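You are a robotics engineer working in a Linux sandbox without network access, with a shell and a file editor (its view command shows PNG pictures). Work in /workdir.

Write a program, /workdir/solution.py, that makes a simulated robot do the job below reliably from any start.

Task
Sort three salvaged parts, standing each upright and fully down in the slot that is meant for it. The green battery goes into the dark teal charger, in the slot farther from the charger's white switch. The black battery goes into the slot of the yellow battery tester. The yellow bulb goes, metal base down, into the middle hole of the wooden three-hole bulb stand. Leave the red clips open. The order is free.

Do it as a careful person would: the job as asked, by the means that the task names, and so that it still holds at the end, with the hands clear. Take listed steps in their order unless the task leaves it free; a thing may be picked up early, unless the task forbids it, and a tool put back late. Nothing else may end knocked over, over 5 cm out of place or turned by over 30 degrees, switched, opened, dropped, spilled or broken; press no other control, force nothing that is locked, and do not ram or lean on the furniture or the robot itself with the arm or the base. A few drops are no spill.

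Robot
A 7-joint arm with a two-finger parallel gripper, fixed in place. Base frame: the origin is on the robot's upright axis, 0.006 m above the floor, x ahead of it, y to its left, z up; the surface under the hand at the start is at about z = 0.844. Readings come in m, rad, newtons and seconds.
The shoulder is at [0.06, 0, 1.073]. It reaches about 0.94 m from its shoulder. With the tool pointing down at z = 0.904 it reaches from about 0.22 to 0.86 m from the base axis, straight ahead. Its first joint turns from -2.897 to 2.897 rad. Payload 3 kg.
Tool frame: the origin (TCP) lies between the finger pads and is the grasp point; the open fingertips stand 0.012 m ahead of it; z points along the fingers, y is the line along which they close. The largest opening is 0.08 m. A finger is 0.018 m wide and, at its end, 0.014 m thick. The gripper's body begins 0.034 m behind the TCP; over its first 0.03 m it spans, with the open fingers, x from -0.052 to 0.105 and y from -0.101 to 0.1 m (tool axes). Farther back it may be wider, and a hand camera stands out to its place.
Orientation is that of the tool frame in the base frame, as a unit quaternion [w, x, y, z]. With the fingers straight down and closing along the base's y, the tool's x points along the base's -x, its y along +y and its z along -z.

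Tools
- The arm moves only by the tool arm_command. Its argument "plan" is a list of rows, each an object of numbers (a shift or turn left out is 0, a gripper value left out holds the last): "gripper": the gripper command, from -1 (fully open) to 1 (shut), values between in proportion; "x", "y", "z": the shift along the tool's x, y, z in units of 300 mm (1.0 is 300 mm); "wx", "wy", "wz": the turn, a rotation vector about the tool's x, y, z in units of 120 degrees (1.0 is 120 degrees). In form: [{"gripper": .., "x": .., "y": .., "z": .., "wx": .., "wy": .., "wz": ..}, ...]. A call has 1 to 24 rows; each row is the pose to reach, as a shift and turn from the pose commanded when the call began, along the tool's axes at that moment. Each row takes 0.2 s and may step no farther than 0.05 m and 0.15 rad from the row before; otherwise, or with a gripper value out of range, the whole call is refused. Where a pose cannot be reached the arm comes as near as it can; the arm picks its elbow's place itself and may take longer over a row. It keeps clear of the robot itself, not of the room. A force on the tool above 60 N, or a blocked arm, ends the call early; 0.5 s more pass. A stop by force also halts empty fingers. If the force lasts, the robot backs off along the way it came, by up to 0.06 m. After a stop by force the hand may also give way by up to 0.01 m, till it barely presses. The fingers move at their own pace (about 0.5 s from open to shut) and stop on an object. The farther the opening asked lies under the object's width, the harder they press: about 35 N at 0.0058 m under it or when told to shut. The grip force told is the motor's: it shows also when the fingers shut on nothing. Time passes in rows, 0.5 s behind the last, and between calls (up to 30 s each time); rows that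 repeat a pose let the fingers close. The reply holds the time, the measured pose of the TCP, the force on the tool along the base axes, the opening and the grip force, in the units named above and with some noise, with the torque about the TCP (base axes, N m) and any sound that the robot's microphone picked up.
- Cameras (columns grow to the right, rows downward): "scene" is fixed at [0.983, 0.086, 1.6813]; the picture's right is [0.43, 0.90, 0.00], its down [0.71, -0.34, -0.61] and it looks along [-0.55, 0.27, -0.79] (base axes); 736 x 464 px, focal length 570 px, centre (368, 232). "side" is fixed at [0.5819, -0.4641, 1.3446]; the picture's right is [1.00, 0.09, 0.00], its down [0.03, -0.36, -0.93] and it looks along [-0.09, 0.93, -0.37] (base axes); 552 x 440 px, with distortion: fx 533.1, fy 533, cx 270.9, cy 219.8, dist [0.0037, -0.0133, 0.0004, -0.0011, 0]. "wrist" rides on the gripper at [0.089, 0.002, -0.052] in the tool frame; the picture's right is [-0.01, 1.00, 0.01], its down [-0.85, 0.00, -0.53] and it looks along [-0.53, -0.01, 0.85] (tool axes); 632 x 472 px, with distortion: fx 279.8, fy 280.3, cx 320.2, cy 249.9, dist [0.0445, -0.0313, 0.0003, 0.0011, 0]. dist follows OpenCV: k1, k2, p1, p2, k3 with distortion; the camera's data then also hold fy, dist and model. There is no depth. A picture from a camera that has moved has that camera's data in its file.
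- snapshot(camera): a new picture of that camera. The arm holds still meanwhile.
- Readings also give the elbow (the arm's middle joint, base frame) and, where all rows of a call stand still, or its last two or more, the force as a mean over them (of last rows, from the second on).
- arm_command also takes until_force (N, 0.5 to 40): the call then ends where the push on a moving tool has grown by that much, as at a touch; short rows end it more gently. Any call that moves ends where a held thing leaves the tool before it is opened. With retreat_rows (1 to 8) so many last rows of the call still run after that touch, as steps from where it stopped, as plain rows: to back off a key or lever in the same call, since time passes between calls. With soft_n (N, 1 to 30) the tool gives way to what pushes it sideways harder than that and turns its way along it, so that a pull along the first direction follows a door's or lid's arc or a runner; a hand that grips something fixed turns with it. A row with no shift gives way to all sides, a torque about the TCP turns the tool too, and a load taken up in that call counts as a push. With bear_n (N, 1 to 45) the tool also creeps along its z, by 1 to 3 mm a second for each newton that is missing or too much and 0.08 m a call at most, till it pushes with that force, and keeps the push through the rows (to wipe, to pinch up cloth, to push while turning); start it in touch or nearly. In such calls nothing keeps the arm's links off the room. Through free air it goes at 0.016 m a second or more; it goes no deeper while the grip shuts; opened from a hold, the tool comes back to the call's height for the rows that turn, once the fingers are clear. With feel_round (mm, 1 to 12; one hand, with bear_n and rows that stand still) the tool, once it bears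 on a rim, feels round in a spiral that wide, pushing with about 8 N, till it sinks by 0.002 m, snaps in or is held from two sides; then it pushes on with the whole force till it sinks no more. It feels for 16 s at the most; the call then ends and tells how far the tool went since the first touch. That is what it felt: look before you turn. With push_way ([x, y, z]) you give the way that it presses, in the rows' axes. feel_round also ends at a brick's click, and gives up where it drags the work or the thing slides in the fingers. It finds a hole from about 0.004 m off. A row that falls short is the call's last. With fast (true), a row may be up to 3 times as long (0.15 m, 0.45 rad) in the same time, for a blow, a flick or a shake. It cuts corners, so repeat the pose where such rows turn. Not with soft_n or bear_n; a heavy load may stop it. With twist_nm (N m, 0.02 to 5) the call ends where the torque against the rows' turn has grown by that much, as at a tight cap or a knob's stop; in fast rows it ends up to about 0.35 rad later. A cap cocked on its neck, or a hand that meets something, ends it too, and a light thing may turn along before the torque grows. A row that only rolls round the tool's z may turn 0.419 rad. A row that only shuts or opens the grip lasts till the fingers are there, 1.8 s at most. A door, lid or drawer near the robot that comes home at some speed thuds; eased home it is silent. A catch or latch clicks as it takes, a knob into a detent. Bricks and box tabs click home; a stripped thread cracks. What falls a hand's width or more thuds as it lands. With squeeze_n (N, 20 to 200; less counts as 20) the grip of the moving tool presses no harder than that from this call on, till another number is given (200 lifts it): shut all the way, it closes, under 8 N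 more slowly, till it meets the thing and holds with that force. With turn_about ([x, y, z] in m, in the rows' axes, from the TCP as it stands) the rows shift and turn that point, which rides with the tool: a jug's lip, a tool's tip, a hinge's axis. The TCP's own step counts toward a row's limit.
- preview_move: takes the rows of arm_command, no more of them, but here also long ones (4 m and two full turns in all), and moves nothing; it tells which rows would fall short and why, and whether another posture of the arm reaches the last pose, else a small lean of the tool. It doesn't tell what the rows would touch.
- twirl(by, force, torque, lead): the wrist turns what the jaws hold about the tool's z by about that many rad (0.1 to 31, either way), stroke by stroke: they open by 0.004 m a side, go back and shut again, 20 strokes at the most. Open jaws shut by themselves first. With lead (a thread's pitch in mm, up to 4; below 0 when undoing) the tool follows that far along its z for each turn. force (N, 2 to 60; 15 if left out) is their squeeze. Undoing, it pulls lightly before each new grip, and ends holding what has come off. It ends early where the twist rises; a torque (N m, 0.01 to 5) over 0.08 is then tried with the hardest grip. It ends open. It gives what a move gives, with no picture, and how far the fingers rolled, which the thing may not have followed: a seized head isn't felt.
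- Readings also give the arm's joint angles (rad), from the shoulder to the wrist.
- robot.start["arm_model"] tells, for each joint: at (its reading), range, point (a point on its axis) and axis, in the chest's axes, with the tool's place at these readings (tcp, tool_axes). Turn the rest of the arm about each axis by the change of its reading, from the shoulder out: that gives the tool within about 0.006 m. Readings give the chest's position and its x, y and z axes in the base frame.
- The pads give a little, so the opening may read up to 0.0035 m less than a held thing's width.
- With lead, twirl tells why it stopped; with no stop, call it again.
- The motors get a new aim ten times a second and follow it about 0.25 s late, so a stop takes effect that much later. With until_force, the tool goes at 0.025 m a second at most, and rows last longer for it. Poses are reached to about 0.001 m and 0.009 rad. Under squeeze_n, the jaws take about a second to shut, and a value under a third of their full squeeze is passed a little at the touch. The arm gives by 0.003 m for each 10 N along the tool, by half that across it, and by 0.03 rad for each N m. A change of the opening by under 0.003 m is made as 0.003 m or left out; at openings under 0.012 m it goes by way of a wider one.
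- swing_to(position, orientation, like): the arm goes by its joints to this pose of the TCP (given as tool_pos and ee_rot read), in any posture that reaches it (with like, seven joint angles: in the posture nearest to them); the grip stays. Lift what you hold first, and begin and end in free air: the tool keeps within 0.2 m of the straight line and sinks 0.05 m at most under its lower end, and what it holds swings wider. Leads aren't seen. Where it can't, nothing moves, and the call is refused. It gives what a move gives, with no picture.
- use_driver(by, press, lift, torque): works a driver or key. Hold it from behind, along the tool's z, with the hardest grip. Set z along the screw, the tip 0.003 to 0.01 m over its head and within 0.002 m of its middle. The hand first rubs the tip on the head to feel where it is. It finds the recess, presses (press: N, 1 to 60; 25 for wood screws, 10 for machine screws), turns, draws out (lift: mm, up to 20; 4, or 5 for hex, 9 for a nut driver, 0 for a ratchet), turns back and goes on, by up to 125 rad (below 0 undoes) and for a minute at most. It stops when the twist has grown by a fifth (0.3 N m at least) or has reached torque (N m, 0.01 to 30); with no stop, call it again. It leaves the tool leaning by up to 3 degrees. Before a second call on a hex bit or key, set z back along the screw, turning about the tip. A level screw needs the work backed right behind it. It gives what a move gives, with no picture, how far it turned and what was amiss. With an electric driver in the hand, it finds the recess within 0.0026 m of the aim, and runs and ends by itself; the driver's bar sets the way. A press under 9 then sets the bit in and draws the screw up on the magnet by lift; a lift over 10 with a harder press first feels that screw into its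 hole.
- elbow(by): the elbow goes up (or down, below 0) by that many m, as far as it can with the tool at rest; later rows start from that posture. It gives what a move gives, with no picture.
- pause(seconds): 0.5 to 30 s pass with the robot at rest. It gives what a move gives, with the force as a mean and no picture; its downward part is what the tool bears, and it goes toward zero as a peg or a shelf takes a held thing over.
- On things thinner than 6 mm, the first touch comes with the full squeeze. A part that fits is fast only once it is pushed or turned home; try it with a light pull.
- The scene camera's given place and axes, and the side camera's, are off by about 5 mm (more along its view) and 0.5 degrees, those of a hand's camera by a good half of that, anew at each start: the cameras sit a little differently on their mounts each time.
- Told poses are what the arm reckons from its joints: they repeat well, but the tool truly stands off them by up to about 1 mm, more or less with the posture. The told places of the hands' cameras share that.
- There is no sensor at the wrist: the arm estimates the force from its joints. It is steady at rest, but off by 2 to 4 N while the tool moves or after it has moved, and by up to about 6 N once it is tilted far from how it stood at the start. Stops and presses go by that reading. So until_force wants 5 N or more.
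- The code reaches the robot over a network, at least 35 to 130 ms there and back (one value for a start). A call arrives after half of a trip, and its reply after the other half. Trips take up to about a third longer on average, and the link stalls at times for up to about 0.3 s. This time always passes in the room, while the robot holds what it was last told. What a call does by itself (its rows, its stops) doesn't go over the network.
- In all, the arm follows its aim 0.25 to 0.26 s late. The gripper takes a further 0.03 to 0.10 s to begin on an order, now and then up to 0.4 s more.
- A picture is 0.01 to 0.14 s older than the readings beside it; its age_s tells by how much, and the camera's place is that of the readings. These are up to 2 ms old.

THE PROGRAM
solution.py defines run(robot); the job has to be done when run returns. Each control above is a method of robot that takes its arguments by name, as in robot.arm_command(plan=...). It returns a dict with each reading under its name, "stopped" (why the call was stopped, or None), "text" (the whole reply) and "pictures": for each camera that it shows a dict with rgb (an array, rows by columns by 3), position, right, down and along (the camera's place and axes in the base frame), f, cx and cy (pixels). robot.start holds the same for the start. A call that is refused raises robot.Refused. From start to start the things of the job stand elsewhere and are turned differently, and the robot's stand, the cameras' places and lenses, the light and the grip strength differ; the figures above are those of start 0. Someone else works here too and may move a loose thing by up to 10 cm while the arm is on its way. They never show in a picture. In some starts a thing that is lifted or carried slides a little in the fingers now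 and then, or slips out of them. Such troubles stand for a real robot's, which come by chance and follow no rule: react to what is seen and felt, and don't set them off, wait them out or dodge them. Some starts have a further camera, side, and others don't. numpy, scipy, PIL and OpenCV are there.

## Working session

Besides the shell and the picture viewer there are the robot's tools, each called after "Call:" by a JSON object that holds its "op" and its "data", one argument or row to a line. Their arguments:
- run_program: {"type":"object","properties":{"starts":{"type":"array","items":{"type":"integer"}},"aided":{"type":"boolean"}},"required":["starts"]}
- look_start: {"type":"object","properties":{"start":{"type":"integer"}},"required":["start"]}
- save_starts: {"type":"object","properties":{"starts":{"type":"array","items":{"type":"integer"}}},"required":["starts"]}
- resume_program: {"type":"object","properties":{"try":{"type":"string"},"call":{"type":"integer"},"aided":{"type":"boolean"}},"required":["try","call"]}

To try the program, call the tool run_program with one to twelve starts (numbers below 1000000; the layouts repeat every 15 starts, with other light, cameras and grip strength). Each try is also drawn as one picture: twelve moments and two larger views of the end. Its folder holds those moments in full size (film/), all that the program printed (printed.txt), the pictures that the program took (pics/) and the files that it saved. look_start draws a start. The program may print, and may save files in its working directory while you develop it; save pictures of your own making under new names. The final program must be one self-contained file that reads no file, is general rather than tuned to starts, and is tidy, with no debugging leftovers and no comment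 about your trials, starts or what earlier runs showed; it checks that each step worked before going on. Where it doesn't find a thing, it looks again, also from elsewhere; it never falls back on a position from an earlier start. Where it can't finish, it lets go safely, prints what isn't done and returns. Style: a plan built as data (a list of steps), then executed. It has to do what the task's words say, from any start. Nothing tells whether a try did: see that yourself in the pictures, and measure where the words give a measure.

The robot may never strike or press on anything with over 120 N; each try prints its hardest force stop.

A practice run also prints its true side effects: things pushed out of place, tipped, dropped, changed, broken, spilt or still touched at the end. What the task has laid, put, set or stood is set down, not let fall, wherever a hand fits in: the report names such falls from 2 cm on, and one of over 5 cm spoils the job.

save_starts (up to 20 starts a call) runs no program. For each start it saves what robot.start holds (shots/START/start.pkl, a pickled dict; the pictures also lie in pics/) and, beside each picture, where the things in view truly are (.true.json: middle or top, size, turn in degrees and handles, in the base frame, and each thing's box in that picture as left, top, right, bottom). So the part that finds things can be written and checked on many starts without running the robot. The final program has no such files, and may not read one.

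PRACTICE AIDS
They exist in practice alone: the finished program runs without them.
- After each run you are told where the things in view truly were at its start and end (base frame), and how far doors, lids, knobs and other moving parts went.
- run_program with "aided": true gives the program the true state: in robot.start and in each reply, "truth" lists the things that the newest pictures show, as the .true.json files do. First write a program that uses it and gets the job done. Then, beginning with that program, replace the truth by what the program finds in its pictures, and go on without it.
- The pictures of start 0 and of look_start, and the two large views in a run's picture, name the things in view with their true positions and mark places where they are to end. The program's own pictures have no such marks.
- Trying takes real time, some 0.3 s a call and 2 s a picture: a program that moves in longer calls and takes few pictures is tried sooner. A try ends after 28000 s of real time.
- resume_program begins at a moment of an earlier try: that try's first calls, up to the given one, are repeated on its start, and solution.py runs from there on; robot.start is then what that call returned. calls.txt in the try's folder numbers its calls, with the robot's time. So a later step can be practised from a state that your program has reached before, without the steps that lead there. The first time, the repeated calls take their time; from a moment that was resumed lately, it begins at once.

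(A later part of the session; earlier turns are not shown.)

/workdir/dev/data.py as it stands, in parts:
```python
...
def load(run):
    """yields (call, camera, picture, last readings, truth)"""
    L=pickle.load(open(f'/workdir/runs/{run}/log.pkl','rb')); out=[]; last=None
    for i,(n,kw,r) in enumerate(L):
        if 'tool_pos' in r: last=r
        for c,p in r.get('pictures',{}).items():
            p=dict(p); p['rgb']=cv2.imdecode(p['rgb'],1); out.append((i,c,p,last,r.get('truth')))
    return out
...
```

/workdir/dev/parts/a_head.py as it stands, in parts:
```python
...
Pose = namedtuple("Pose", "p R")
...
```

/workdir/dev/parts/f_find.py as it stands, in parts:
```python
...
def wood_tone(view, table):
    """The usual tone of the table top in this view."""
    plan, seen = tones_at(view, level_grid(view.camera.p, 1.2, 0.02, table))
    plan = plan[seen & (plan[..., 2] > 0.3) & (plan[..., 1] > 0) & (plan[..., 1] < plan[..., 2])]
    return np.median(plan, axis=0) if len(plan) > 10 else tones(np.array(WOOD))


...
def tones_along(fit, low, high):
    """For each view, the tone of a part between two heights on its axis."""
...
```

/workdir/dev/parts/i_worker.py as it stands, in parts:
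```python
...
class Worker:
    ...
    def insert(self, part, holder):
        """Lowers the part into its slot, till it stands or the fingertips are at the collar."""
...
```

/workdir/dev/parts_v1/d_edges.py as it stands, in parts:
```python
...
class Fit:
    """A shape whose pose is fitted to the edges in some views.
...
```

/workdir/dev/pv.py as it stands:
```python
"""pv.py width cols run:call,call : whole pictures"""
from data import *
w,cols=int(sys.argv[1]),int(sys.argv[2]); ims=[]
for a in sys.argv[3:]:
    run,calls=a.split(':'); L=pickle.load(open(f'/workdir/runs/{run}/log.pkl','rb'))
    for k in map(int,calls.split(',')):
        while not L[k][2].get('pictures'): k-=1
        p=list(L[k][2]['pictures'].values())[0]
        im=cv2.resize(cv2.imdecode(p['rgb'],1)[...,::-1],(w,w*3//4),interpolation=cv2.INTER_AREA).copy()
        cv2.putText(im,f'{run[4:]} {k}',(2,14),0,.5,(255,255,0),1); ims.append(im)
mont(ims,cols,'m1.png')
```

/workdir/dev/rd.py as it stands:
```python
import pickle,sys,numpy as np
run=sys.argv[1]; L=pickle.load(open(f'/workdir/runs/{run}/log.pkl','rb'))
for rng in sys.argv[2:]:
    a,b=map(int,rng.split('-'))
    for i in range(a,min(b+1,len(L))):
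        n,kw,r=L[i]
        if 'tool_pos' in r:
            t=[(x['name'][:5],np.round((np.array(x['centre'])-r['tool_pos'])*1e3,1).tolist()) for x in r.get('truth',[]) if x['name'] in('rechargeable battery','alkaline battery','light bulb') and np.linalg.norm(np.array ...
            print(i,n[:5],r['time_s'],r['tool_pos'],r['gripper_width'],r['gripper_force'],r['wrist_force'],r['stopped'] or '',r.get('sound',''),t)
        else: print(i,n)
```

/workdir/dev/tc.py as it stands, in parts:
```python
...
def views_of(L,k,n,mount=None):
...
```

View /workdir/dev/m1.png

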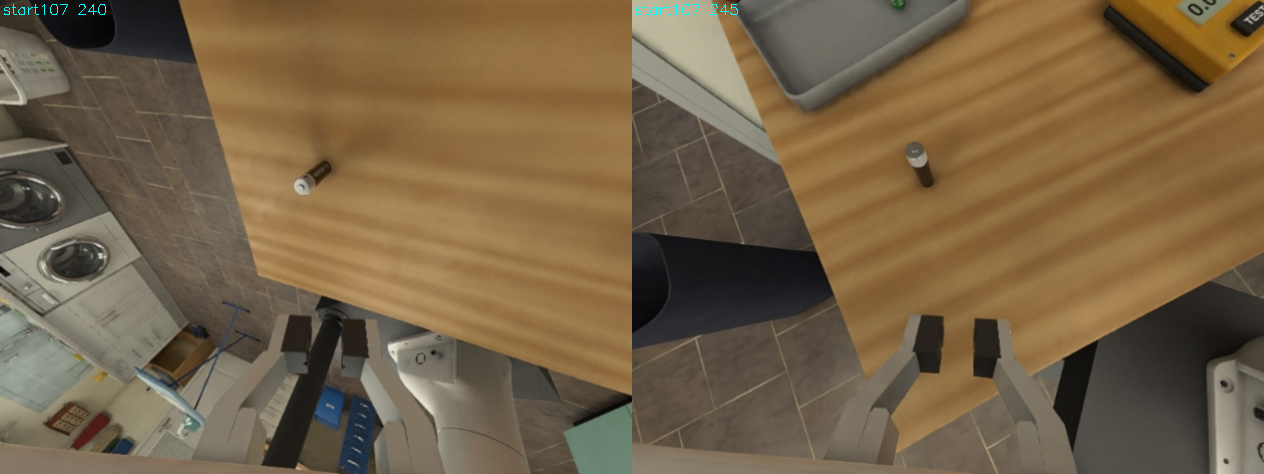

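```bash
cd /workdir/dev; cat > /tmp/t.py <<'EOF'
import sys; sys.path.insert(0,'.')
from tc import *
np.set_printoptions(precision=2,suppress=True)
L=pickle.load(open('/workdir/runs/022_start107/log.pkl','rb'))
mount=np.array(re.findall(r'mount \[(.*?)\]',open('/workdir/runs/022_start107/notes.txt').read())[-1].split(),float)/1e3
for k,n in ((245,2),(255,5),(337,2)):
  views=views_of(L,k,n,mount)
  f=Fit(battery_edges,Pose(np.array([.13,.466,.896]),np.eye(3)),[.003]*3+[0]*3,views)
  print(tones_along(f,-.036,-.009), tones_along(f,-.003,.004), np.array([wood_tone(v,.854) for v in views]))
EOF
python3 - < /tmp/t.py; python3 rd.py 022_start109 131-143 170-182 340-350
```

```text
[[4.04 0.27 0.54]
 [4.03 0.25 0.5 ]] [[4.65 0.17 0.31]
 [5.12 0.04 0.11]] [[4.55 0.21 0.49]
 [4.91 0.26 0.61]]
[[4.22 0.29 0.6 ]
 [4.04 0.26 0.53]
 [3.82 0.26 0.55]
 [5.03 0.27 0.65]
 [4.3  0.28 0.56]] [[5.09 0.07 0.15]
 [5.05 0.08 0.17]
 [4.85 0.12 0.22]
 [5.03 0.27 0.65]
 [4.11 0.27 0.52]] [[4.97 0.26 0.61]
 [4.95 0.27 0.61]
 [4.84 0.26 0.61]
 [4.85 0.27 0.61]
 [5.06 0.28 0.63]]
[[4.16 0.26 0.54]
 [4.12 0.25 0.51]] [[4.75 0.17 0.32]
 [5.21 0.04 0.11]] [[4.66 0.21 0.5 ]
 [4.99 0.26 0.61]]
131 arm_c 225.2 [0.4791, -0.0274, 1.1494] 0.075 0.0 [0.6, -0.9, -0.1]   []
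132 swing 227.2 [0.4784, 0.0516, 1.078] 0.075 0.2 [-0.1, -1.1, 0.2]   []
133 swing 229.0 [0.4528, 0.127, 1.0105] 0.075 0.1 [-0.5, 0.7, 1.2]   []
134 swing 230.9 [0.4061, 0.193, 0.9468] 0.075 0.1 [1.8, 0.5, 1.7]   [('light', [-40.1, 31.0, -72.8])]
135 snapshot
136 arm_c 234.4 [0.3844, 0.2092, 0.8829] 0.075 0.0 [1.6, -0.1, 0.7]   [('light', [-18.4, 14.8, -8.9])]
137 arm_c 235.6 [0.3844, 0.2091, 0.883] 0.0582 25.8 [1.6, -0.1, 0.7]   [('light', [-18.4, 14.9, -9.0])]
138 arm_c 237.2 [0.3849, 0.2094, 0.9163] 0.0582 25.6 [0.6, -0.7, 0.1]   [('light', [-18.9, 14.6, -9.3])]
139 snapshot
140 arm_c 238.7 [0.3999, 0.1978, 0.962] 0.0582 25.8 [0.6, -0.9, -1.7]   [('light', [-18.9, 14.2, -9.0])]
141 swing 241.8 [0.3994, 0.1979, 1.0701] 0.0 18.2 [-0.7, -0.3, 0.9] the held thing left the tool; the commanded pose is now the measured one  []
142 snapshot
143 arm_c 243.0 [0.4116, 0.1883, 1.1067] 0.0 18.1 [1.7, -0.6, -0.2]   []
170 arm_c 276.6 [0.4794, -0.0271, 1.1494] 0.076 0.0 [-0.2, -0.9, -0.9]   []
171 swing 278.5 [0.4534, 0.0862, 1.0734] 0.076 0.2 [-1.2, -1.2, -0.4]   []
172 swing 280.3 [0.3882, 0.1802, 1.0049] 0.076 0.1 [1.1, 0.0, 0.7]   []
173 swing 282.1 [0.2974, 0.2423, 0.9466] 0.076 0.1 [0.6, 0.1, 1.6]   [('light', [-43.4, 26.7, -72.6])]
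174 snapshot
175 arm_c 285.6 [0.2734, 0.2563, 0.8823] 0.076 0.1 [0.6, -0.2, 1.6]   [('light', [-19.4, 12.7, -8.3])]
176 arm_c 287.3 [0.2735, 0.2563, 0.8823] 0.0583 25.6 [0.5, -0.3, 1.3]   [('light', [-19.5, 12.7, -8.3])]
177 arm_c 288.9 [0.2737, 0.256, 0.9157] 0.0583 26.1 [-0.1, -0.8, 0.4]   [('light', [-19.7, 13.0, -8.7])]
178 snapshot
179 arm_c 290.4 [0.2903, 0.2463, 0.9616] 0.0582 25.9 [-0.3, 0.0, -0.5]   [('light', [-19.3, 11.7, -9.6])]
180 swing 292.8 [0.2902, 0.2459, 1.0689] 0.0582 25.5 [1.0, 0.4, 0.3]   [('light', [-19.2, 12.1, -8.9])]
181 swing 294.6 [0.4199, 0.2346, 1.0965] 0.0582 25.9 [-1.1, -1.1, 0.8]   [('light', [-2.9, 23.4, -7.5])]
182 swing 296.5 [0.5589, 0.1659, 1.1051] 0.0582 25.6 [0.1, -1.7, -0.9]   [('light', [13.1, 17.1, -12.1])]
340 swing 481.6 [0.452, 0.0875, 1.0733] 0.0759 0.1 [0.5, -0.5, 0.2]   []
341 swing 483.4 [0.3861, 0.1824, 1.0054] 0.0759 0.0 [1.4, -1.2, 2.9]   []
342 swing 485.1 [0.2927, 0.2444, 0.9476] 0.0759 0.0 [1.2, 0.3, 2.7]   [('light', [-40.7, 29.6, -73.6])]
343 snapshot
344 arm_c 488.7 [0.2705, 0.2589, 0.8827] 0.0759 0.1 [1.4, 0.3, 1.8]   [('light', [-18.5, 15.1, -8.7])]
345 arm_c 489.8 [0.2704, 0.259, 0.8825] 0.0583 25.9 [0.9, 0.2, 1.5]   [('light', [-19.4, 14.0, -8.5])]
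346 arm_c 491.4 [0.2705, 0.2595, 0.9155] 0.0583 26.3 [-0.6, 1.6, 0.5]   [('light', [-19.5, 13.5, -8.5])]
347 snapshot
348 arm_c 492.6 [0.2832, 0.2505, 0.9521] 0.0 14.3 [0.4, -1.0, 1.2] stopped in row 4: the held thing left the tool; the commanded pose is now the measured one  [('light', [-20.2, -11.5, -78.1])]
349 snapshot
350 arm_c 493.9 [0.296, 0.2414, 0.9889] 0.0 14.3 [-0.1, 0.2, 1.3]   []
```

```bash
cd /workdir; grep -v "travel\|look \|candidates\|colour\|measure" runs/022_start109/notes.txt | awk -F'[][]' '$2>=455 && $2<=548' | cut -c1-170; cd dev; python3 rd.py 022_start109 420-427 526-539; cd ..; for d in runs/0*; do n=$(awk '/STEP/{b=($0~/yellow bulb/)} b&&/TROUBLE/' $d/notes.txt 2>/dev/null| cut -c1-50 | head -3 | tr '\n' ';'); [ -n "$n" ] && echo $d $n; done
```

```text
[455] turn up [ 0.866 -0.126  0.965] [0.86] [-0.347  0.973  0.024  1.019  1.05   1.2    1.3  ]
[465] in hand [-0.6 -0.4  3.6] [-1.   0.8] support 0.93 ERR [-0.2  0.5 -0.2]
[473] in hand [-1.6  0.1  3.1] [-2.7  0.3] support 0.88 ERR [-0.1 -2.8 -0.7]
[476] short 0.8 True [-1.5 -3.8 -0.7] TRUE OFFSET [ 238. -107.   82.] tilt 1
[489] STEP choose_grip ('yellow bulb', 'bulb stand')
[489] grip [  0. -31. -90.] 0.63 pick yaw 86
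[489] STEP grasp ('yellow bulb', 'bulb stand')
[498] STEP lift ('yellow bulb', 'bulb stand')
[500] in hand [-0.3 -0.5  2.4] [ 1.2 -0.1] support 0.93 ERR [-0.2 -1.1 -1.5]
[501] STEP carry ('yellow bulb', 'bulb stand')
[506] in hand [ 1.9 -1.6  4.2] [-2. -1.] support 0.68 ERR [ 0.3 -1.3  1.1]
[506] in hand [ 1.4 -1.1  4.6] [-2.7 -0.7] support 0.75 ERR [-0.1 -1.   1. ]
[506] in hand [-0.3 -0.7  6.7] [-3.9  0.2] support 0.90 ERR [-0.8  0.4 -0.7]
[506] STEP insert ('yellow bulb', 'bulb stand')
[509] short -0.5 True [1.9 1.2 3.6] TRUE OFFSET [-1. -2. 54.] tilt 2
[509] STEP release ('yellow bulb', 'bulb stand')
[511] STEP inspect ('yellow bulb', 'bulb stand')
[519] height -0.8
[519] STEP clear_hand ('black battery', 'tester')
[519] STEP find_holder ('black battery', 'tester')
[524] STEP find_part ('black battery', 'tester')
[530] STEP stand_up ('black battery', 'tester')
[530] STEP choose_grip ('black battery', 'tester')
[530] grip [13.   0.  -7.5] 0.48 pick yaw -26
[530] STEP grasp ('black battery', 'tester')
[536] STEP lift ('black battery', 'tester')
[538] TROUBLE it slipped out of the fingers
[538] STEP clear_hand ('black battery', 'tester')
[540] STEP find_holder ('black battery', 'tester')
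[545] STEP find_part ('black battery', 'tester')
420 snapshot
421 arm_c 591.8 [0.4058, 0.2329, 0.8821] 0.0748 0.1 [1.4, 0.6, 1.6]   [('light', [-12.8, 20.1, -8.1])]
422 arm_c 593.5 [0.4061, 0.2327, 0.8823] 0.0582 25.1 [1.3, 0.9, 1.5]   [('light', [-14.1, 20.3, -8.3])]
423 arm_c 595.0 [0.4056, 0.2325, 0.9151] 0.0582 26.1 [-0.6, 0.2, 0.9]   [('light', [-13.6, 20.5, -8.1])]
424 snapshot
425 arm_c 596.5 [0.4176, 0.2167, 0.9616] 0.0 19.3 [0.1, -0.9, 0.1] stopped in row 4: the held thing left the tool; the commanded pose is now the measured one  []
426 snapshot
427 arm_c 597.8 [0.4273, 0.2042, 0.9986] 0.0 19.0 [0.4, -0.9, -0.1]   []
526 swing 761.4 [0.5111, 0.1192, 0.9752] 0.0745 0.0 [-1.4, -1.2, -0.2]   [('alkal', [36.9, 42.8, -96.2])]
527 snapshot
528 swing 763.0 [0.4973, 0.18, 0.9691] 0.0745 0.1 [0.6, 1.1, 0.1]   [('alkal', [50.7, -18.0, -90.1])]
529 swing 764.3 [0.4937, 0.2231, 0.9716] 0.0745 0.1 [0.5, 0.7, 0.7]   []
530 snapshot
531 arm_c 771.6 [0.4938, 0.2229, 0.9717] 0.0355 0.2 [0.5, 0.6, 0.7]   []
532 swing 773.0 [0.5293, 0.1634, 0.9582] 0.0355 0.0 [-0.8, 0.2, -0.3]   [('alkal', [18.7, -1.4, -79.2])]
533 snapshot
534 arm_c 776.5 [0.5446, 0.1613, 0.8892] 0.0355 0.1 [1.2, -1.2, 1.6]   [('alkal', [3.4, 0.7, -10.2])]
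535 snapshot
536 arm_c 777.8 [0.5445, 0.1612, 0.8894] 0.0138 25.9 [1.2, -1.2, 1.7]   [('alkal', [3.5, -0.2, -10.4])]
537 arm_c 779.6 [0.5444, 0.1611, 0.923] 0.0 20.3 [-0.4, 0.6, -0.2] stopped in row 5: the held thing left the tool; the commanded pose is now the measured one  [('alkal', [3.6, 5.9, -43.0])]
538 snapshot
539 arm_c 780.9 [0.5354, 0.1626, 0.9621] 0.0 20.5 [0.3, -1.2, -0.3]   [('alkal', [12.6, 1.4, -83.1])]
runs/009_start0 [122] TROUBLE the yellow bulb met the rim of its s;[135] TROUBLE there is no room for the hand to tak;[144] TROUBLE there is no room for the hand to tak;
runs/012_start49 [45] TROUBLE it met the rim of the slot;[78] TROUBLE it met the rim of the slot;[111] TROUBLE it met the rim of the slot;
runs/013_start49 [46] TROUBLE it met the rim of the slot;
runs/020_start105 [65] TROUBLE a place is out of the arm's reach;
runs/022_start107 [55] TROUBLE it slipped out of the fingers;[143] TROUBLE it met the rim of the slot;
runs/022_start108 [55] TROUBLE it slipped out of the fingers;
runs/022_start109 [56] TROUBLE it slipped out of the fingers;[142] TROUBLE it slipped out of the fingers;[215] TROUBLE it could not be set down;
```

```bash
cd /workdir; grep -v "travel\|look \|candidates\|colour\|measure" runs/022_start109/notes.txt | awk -F'[][]' '$2>=169 && $2<=215' | cut -c1-170; cd dev; python3 rd.py 022_start109 594-600 640-652; python3 pv.py 500 3 022_start109:595,599,641,650,660,735
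```

```text
[169] turn up [ 0.866 -0.126  0.965] [0.97] [-0.349  1.037  0.022  0.89   0.966  1.286  1.334]
[178] in hand [-0.2 -0.3  3.8] [-2.  -1.4] support 0.85 ERR [-0.4  0.4  0.4]
[178] in hand [-0.2  0.3  2.5] [-0.1 -7.2] support 0.90 ERR [-1.  -0.8  3.9]
[186] in hand [0.6 1.2 1.2] [ 3.3 -0.6] support 0.96 ERR [-0.4 -7.1  0.4]
[189] short 25.9 True [-1.4 -3.3  1.2] TRUE OFFSET [ 239. -101.  107.] tilt 11
[193] short 26.0 True [-2.6 -4.3 -0.2] TRUE OFFSET [ 240. -101.  107.] tilt 11
[197] short 26.3 True [-2.7 -3.4 -1. ] TRUE OFFSET [239. -99. 107.] tilt 11
[201] short 26.2 True [-0.8 -2.8 -0.8] TRUE OFFSET [238. -99. 107.] tilt 11
[205] short 26.0 True [-0.7 -4.2  0.3] TRUE OFFSET [ 238. -103.  107.] tilt 13
[209] short 25.6 True [-0.7 -3.  -1.3] TRUE OFFSET [ 238. -105.  106.] tilt 13
[213] short 25.9 True [-0.5 -2.8 -0.6] TRUE OFFSET [ 241. -105.  106.] tilt 14
[215] TROUBLE it could not be set down
[215] STEP clear_hand ('yellow bulb', 'bulb stand')
594 swing 861.9 [0.5365, 0.1344, 0.9456] 0.039 0.0 [0.1, 0.2, 1.7]   [('alkal', [27.5, 1.6, -84.6])]
595 snapshot
596 arm_c 865.4 [0.5362, 0.1343, 0.8753] 0.039 0.0 [-0.3, 0.9, 0.7]   [('alkal', [27.8, 1.7, -14.3])]
597 arm_c 866.6 [0.5364, 0.1344, 0.8656] 0.039 0.1 [0.3, 0.8, 1.3]   [('alkal', [27.6, 1.6, -4.6])]
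598 arm_c 872.4 [0.5362, 0.1344, 0.8657] 0.0213 26.0 [-0.2, 0.3, 1.5]   [('alkal', [29.8, -6.4, -3.7])]
599 snapshot
600 arm_c 873.7 [0.5362, 0.1344, 0.8657] 0.0293 0.0 [0.2, -0.1, 1.3]   [('alkal', [30.8, -4.4, -4.7])]
640 snapshot
641 arm_c 940.2 [0.5531, 0.1311, 0.8679] 0.0293 0.1 [0.0, -0.1, 1.5]   [('alkal', [13.9, -1.1, -6.9])]
642 arm_c 941.3 [0.5536, 0.1311, 0.8668] 0.0318 0.5 [0.9, 1.1, 3.4] stopped in row 3: the force on the tool changed by as much as was asked; the commanded pose now lies on the row's line, as far along as the tool got  [('alkal', [13.4, -1.1, -5.8])]
643 arm_c 942.1 [0.5531, 0.1306, 0.867] 0.0317 0.0 [0.2, 0.3, 2.6]   [('alkal', [13.9, -0.6, -6.0])]
644 arm_c 947.9 [0.553, 0.1311, 0.867] 0.0158 26.0 [0.3, -0.4, 0.6]   [('alkal', [13.0, -5.1, -5.0])]
645 arm_c 949.4 [0.5527, 0.1311, 0.9005] 0.0158 26.2 [0.5, 0.6, -1.5]   [('alkal', [13.3, -5.1, -4.5])]
646 arm_c 950.8 [0.5631, 0.1247, 0.9495] 0.0158 26.0 [0.4, -0.9, -2.0]   [('alkal', [13.9, -4.7, -4.5]), ('light', [67.9, -84.7, -34.5])]
647 swing 952.5 [0.3846, 0.2153, 0.9456] 0.0158 26.1 [0.2, 0.7, -0.8]   [('alkal', [14.4, -1.3, -4.6])]
648 snapshot
649 arm_c 955.1 [0.3657, 0.2176, 0.8979] 0.0158 25.9 [-0.2, 0.2, 0.1]   [('alkal', [14.3, -0.6, -4.9])]
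650 arm_c 957.8 [0.3664, 0.2179, 0.8674] 0.0158 26.0 [0.9, 2.2, 0.6] stopped in row 10: the force on the tool changed by as much as was asked; the commanded pose now lies on the row's line, as far along as the tool got  [('alkal', [14.6, -0.9, -4.4])]
651 arm_c 958.9 [0.3665, 0.218, 0.8675] 0.0298 0.0 [0.7, 2.3, 1.8]   [('alkal', [14.5, 2.0, -6.5])]
652 arm_c 960.5 [0.3833, 0.214, 0.9347] 0.0298 0.0 [-0.6, 1.3, -0.4]   [('alkal', [-2.3, 6.0, -73.7])]
```

View /workdir/dev/m1.png

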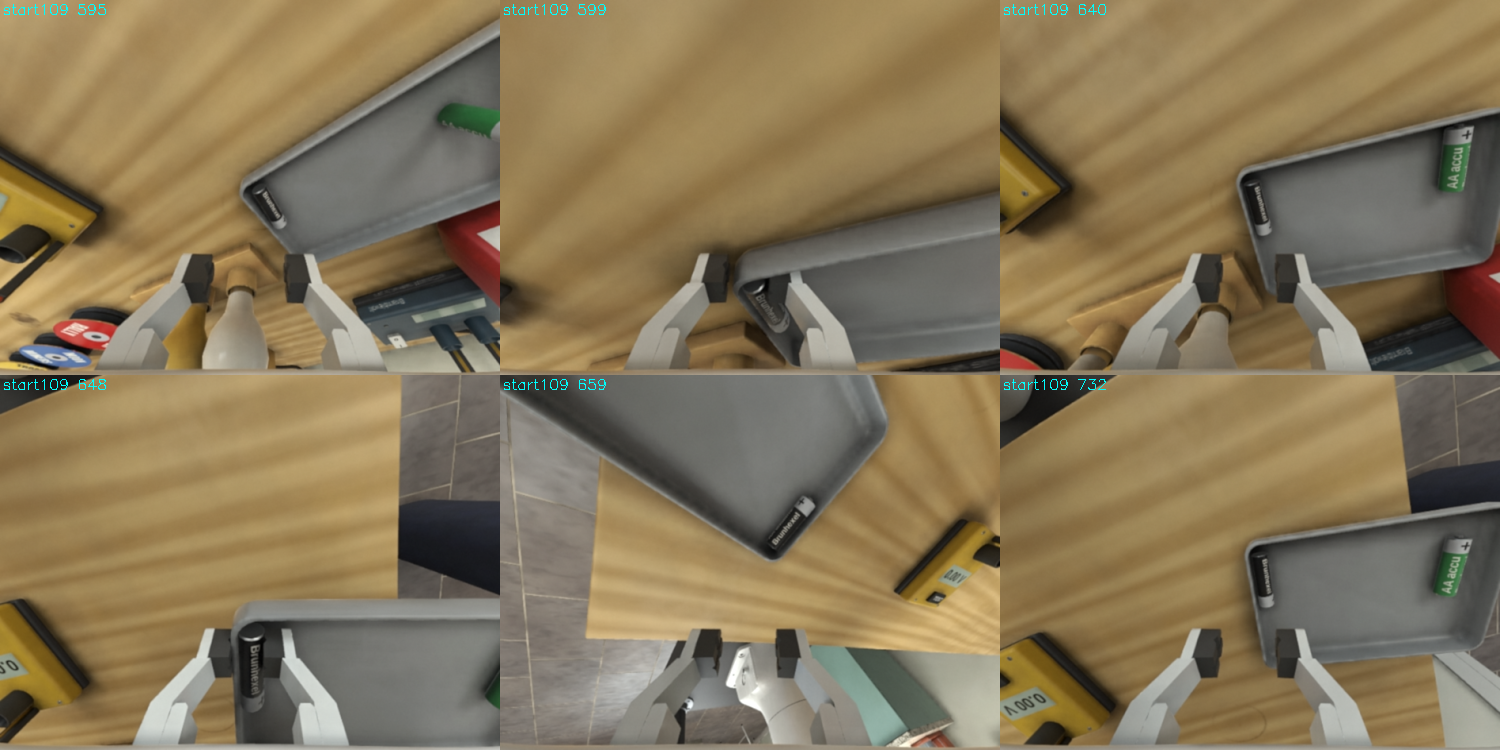

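```bash
cd /workdir; awk -F'[][]' '$2>=918 && $2<=945' runs/022_start109/notes.txt | grep -v "measure\|STEP" | cut -c1-200 | head -20; cd dev; python3 rd.py 022_start109 930-935; grep -v "travel\|look \|candidates\|colour\|measure" ../runs/022_start107/notes.txt | awk -F'[][]' '$2>=89 && $2<=155' | cut -c1-150 | grep -v STEP
```

```text
[918] travel 1 [ 0.16 -0.44  0.    2.32  0.    1.26 -0.  ] off 0.0
[920] travel 1 [-0.06 -0.61 -0.01  2.54 -0.    0.91  0.  ] off 0.01
[922] candidates black battery 5 [(0.4, array([ 0.936, -0.229,  0.86 ])), (0.16, array([ 0.642, -0.342,  0.856])), (0.16, array([ 0.964, -0.146,  0.858]))]
[922] look black battery 0.7 0.84
[922] look black battery 1.1 0.68
[922] look black battery 0.7 0.74
[925] travel 1 [-0.64  0.29  0.02  2.05  0.41  0.69 -2.93] off 0.01
[926] look black battery -0.7 1.32
[928] travel 1 [-0.35  0.44  0.    1.78 -0.34  1.03 -2.69] off 0.01
[929] candidates black battery 2 [(0.14, array([ 0.612, -0.402,  0.863]))]
[929] candidates black battery 1 []
[929] look black battery 0.7 1.3
[930] travel 1 [-0.28  0.82  0.03  1.19  0.19  0.82 -2.77] off 0.03
[931] look black battery -0.7 1.72
[933] travel 1 [-0.02  0.84 -0.03  1.29 -0.96  0.6  -1.7 ] off 0.0
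[934] candidates black battery 2 []
[934] candidates black battery 1 []
[935] TROUBLE there is no free way for the arm
[935] look tester 0.9 0.65
[935] look tester 1.3 0.53
930 swing 1482.7 [0.8552, -0.1882, 0.9698] 0.0298 0.0 [-2.5, -0.4, 0.3]   []
931 snapshot
932 swing 1484.5 [0.8702, -0.1457, 0.9564] 0.0298 0.2 [0.9, 0.9, 0.8]   []
933 swing 1486.8 [0.8923, -0.0708, 0.9558] 0.0298 0.1 [1.9, 1.6, -0.5]   []
934 snapshot
935 snapshot
[89] turn up [0.716 0.543 0.969] [0.92] [0.361 0.888 0.447 1.307 0.781 0.365 1.723]
[98] in hand [-0.3  0.2  2.1] [ 0.1 -4.5] support 0.90 ERR [-0.2 -0.5  2.7]
[104] in hand [-0.   0.7  2.9] [-0.1  3.6] support 1.00 ERR [-0.7 -1.5 -0.2]
[107] short 0.1 True [-2.  -0.5  0.9] TRUE OFFSET [237. 111.  82.] tilt 1
[118] grip [  0. -34. -90.] 0.63 pick yaw 86
[129] in hand [ 0.3 -0.7  1.7] [ 2.  -0.4] support 0.91 ERR [-0.5 -0.4 -0.5]
[136] in hand [-1.3 -0.5  1.6] [ 3.3 -0.2] support 0.88 ERR [-0.6  0.1 -0. ]
[136] in hand [-1.2 -0.5  1.7] [ 3.4 -0.3] support 0.91 ERR [-0.6  0.1 -0.1]
[139] short 16.8 True [-0.9  0.4 -0.7] TRUE OFFSET [-1. -2. 70.] tilt 4
[143] TROUBLE it met the rim of the slot
[145] in hand [-1.1  0.3  1.9] [ 4.  -0.7] support 0.83 ERR [-0.1  0.3  0.5]
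[145] in hand [-1.9 -0.2  3.2] [ 4.1 -1. ] support 0.90 ERR [-0.8  0.8 -0.9]
[148] short -0.0 True [-1.4  1.1  1.9] TRUE OFFSET [ 0. -1. 54.] tilt 0
```

```bash
cd /workdir/dev; cat > off.py <<'EOF'
"""off.py runs : true offset of the held part from the slot just before lowering, in the hand's level axes"""
import sys,glob,pickle,re,numpy as np
from scipy.spatial.transform import Rotation as Ro
np.set_printoptions(precision=2,suppress=True)
N={"charger": "left charger slot", "tester": "battery tester slot", "bulb stand": "middle bulb stand hole","green battery": "rechargeable battery", "black battery": "alkaline battery", "yellow bulb": "light bulb"}
out={}
for run in sys.argv[1:]:
    L=pickle.load(open(run+'/log.pkl','rb'))
    for k,p,h in re.findall(r"\[(\d+)\] STEP insert \('(.*?)', '(.*?)'\)",open(run+'/notes.txt').read()):
        r=L[int(k)+1][2]
        if 'truth' not in r: continue
        t=np.array(r['tool_pos']); w,x,y,z=r['ee_rot']; R=Ro.from_quat([x,y,z,w]).as_matrix()
        g=lambda n:min((np.array(a.get('centre') or a['top']) for a in r['truth'] if a['name']==N[n]),key=lambda c:np.linalg.norm((c-t)[:2]),default=None)
        a,b=g(p),g(h)
        if a is None or b is None: continue
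        ex=R[:,0]*[1,1,0]; ex/=np.linalg.norm(ex); ey=np.cross([0,0,-1],ex)
        out.setdefault(p,[]).append([(a-b)@ex*1e3,(a-b)@ey*1e3,R[2,1]])
for p,v in out.items():
    v=np.array(v); print(p,len(v),'mean',v.mean(0),'sd',v.std(0),'max',np.hypot(v[:,0],v[:,1]).max().round(1))
EOF
python3 off.py ../runs/01[3-9]_* ../runs/020_*
```

```text
Traceback (most recent call last):
  File "/workdir/dev/off.py", line 8, in <module>
    L=pickle.load(open(run+'/log.pkl','rb'))
                  ~~~~^^^^^^^^^^^^^^^^^^^^^
FileNotFoundError: [Errno 2] No such file or directory: '../runs/017_start58/log.pkl'
```

```bash
cd /workdir/dev; python3 off.py $(ls ../runs/0{10,11,12,13,14,15,16,18,19,20}_*/log.pkl | xargs -n1 dirname)
```

```text
green battery 31 mean [0.1  0.21 0.  ] sd [0.53 0.61 0.  ] max 1.4
black battery 33 mean [ 0.52 -0.09  0.  ] sd [0.58 0.62 0.  ] max 2.2
yellow bulb 34 mean [0.6 1.4 0.4] sd [0.71 2.5  0.3 ] max 8.1
```

```bash
cd /workdir/dev; cat >> off.py <<'EOF'
print(' '.join('(%.1f %.1f %.1f)'%tuple(x) for x in out['yellow bulb']))
EOF
python3 off.py $(ls ../runs/0{13,14,15,16,18,19,20,22}_*/log.pkl | xargs -n1 dirname) | tail -1; grep -h "measure bulb stand" ../runs/019_*/notes.txt ../runs/020_*/notes.txt | awk '{print $5, $(NF-4), $(NF-3), $(NF-2),$(NF-1),$NF}' | tr '\n' ';'
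```

```text
(0.8 2.1 0.6) (-0.6 4.1 0.5) (1.0 -0.1 0.4) (1.3 -0.4 0.5) (-0.9 -0.4 0.5) (0.9 0.5 0.5) (0.8 -1.8 0.5) (0.0 0.0 -0.6) (1.1 0.9 0.5) (0.8 0.6 0.5) (1.0 1.0 0.6) (0.8 0.6 0.5) (1.0 -0.1 0.5) (-0.5 3.6 0.5) (0.7 0.7 0.4) (0.3 1.0 0.6) (2.2 1.8 0.5)
2 0.90 ERR [-0.3 -0.6 1.1];2 0.90 ERR [-0.3 -0.6 1.1];1 ERR [-1. -0.4 2. ];2 0.88 ERR [-0.3 -0.4 1.1];2 ERR [-0.3 -0.4 1. ];1 0.97 ERR [-1.8 -0.1 1.5];2 0.87 ERR [-1.6 0.2 1.6];2 0.86 ERR [-1.6 0.2 1.7];2 0.63 ERR [-1. 1. 0.4];1 0.97 ERR [-0.4 0.9 1.8];2 0.94 ERR [0.3 0.9 0.6];2 0.94 ERR [0.3 0.9 0.7];1 0.99 ERR [0.8 1.4 1.3];2 0.89 ERR [-0.2 -1.9 0.7];2 0.89 ERR [-0.2 -1.9 0.7];1 ERR [ 0.2 -1.6 1.9];2 ERR [-0.4 -0.7 1. ];2 ERR [-0.4 -0.7 1. ];1 ERR [ 0.3 -0.4 1.2];2 0.90 ERR [-1. -0.5 0.7];2 0.90 ERR [-1. -0.5 0.7];1 1.00 ERR [-0.8 -0.4 1.2];2 ERR [ 0.5 -0.4 0.5];2 ERR [ 0.5 -0.4 0.4];1 ERR [ 0.7 -0.5 0.4];2 0.95 ERR [-0.1 -1. 0.4];2 0.96 ERR [-0.1 -1. 0.5];1 0.99 ERR [-0. -0.8 1.5];
```

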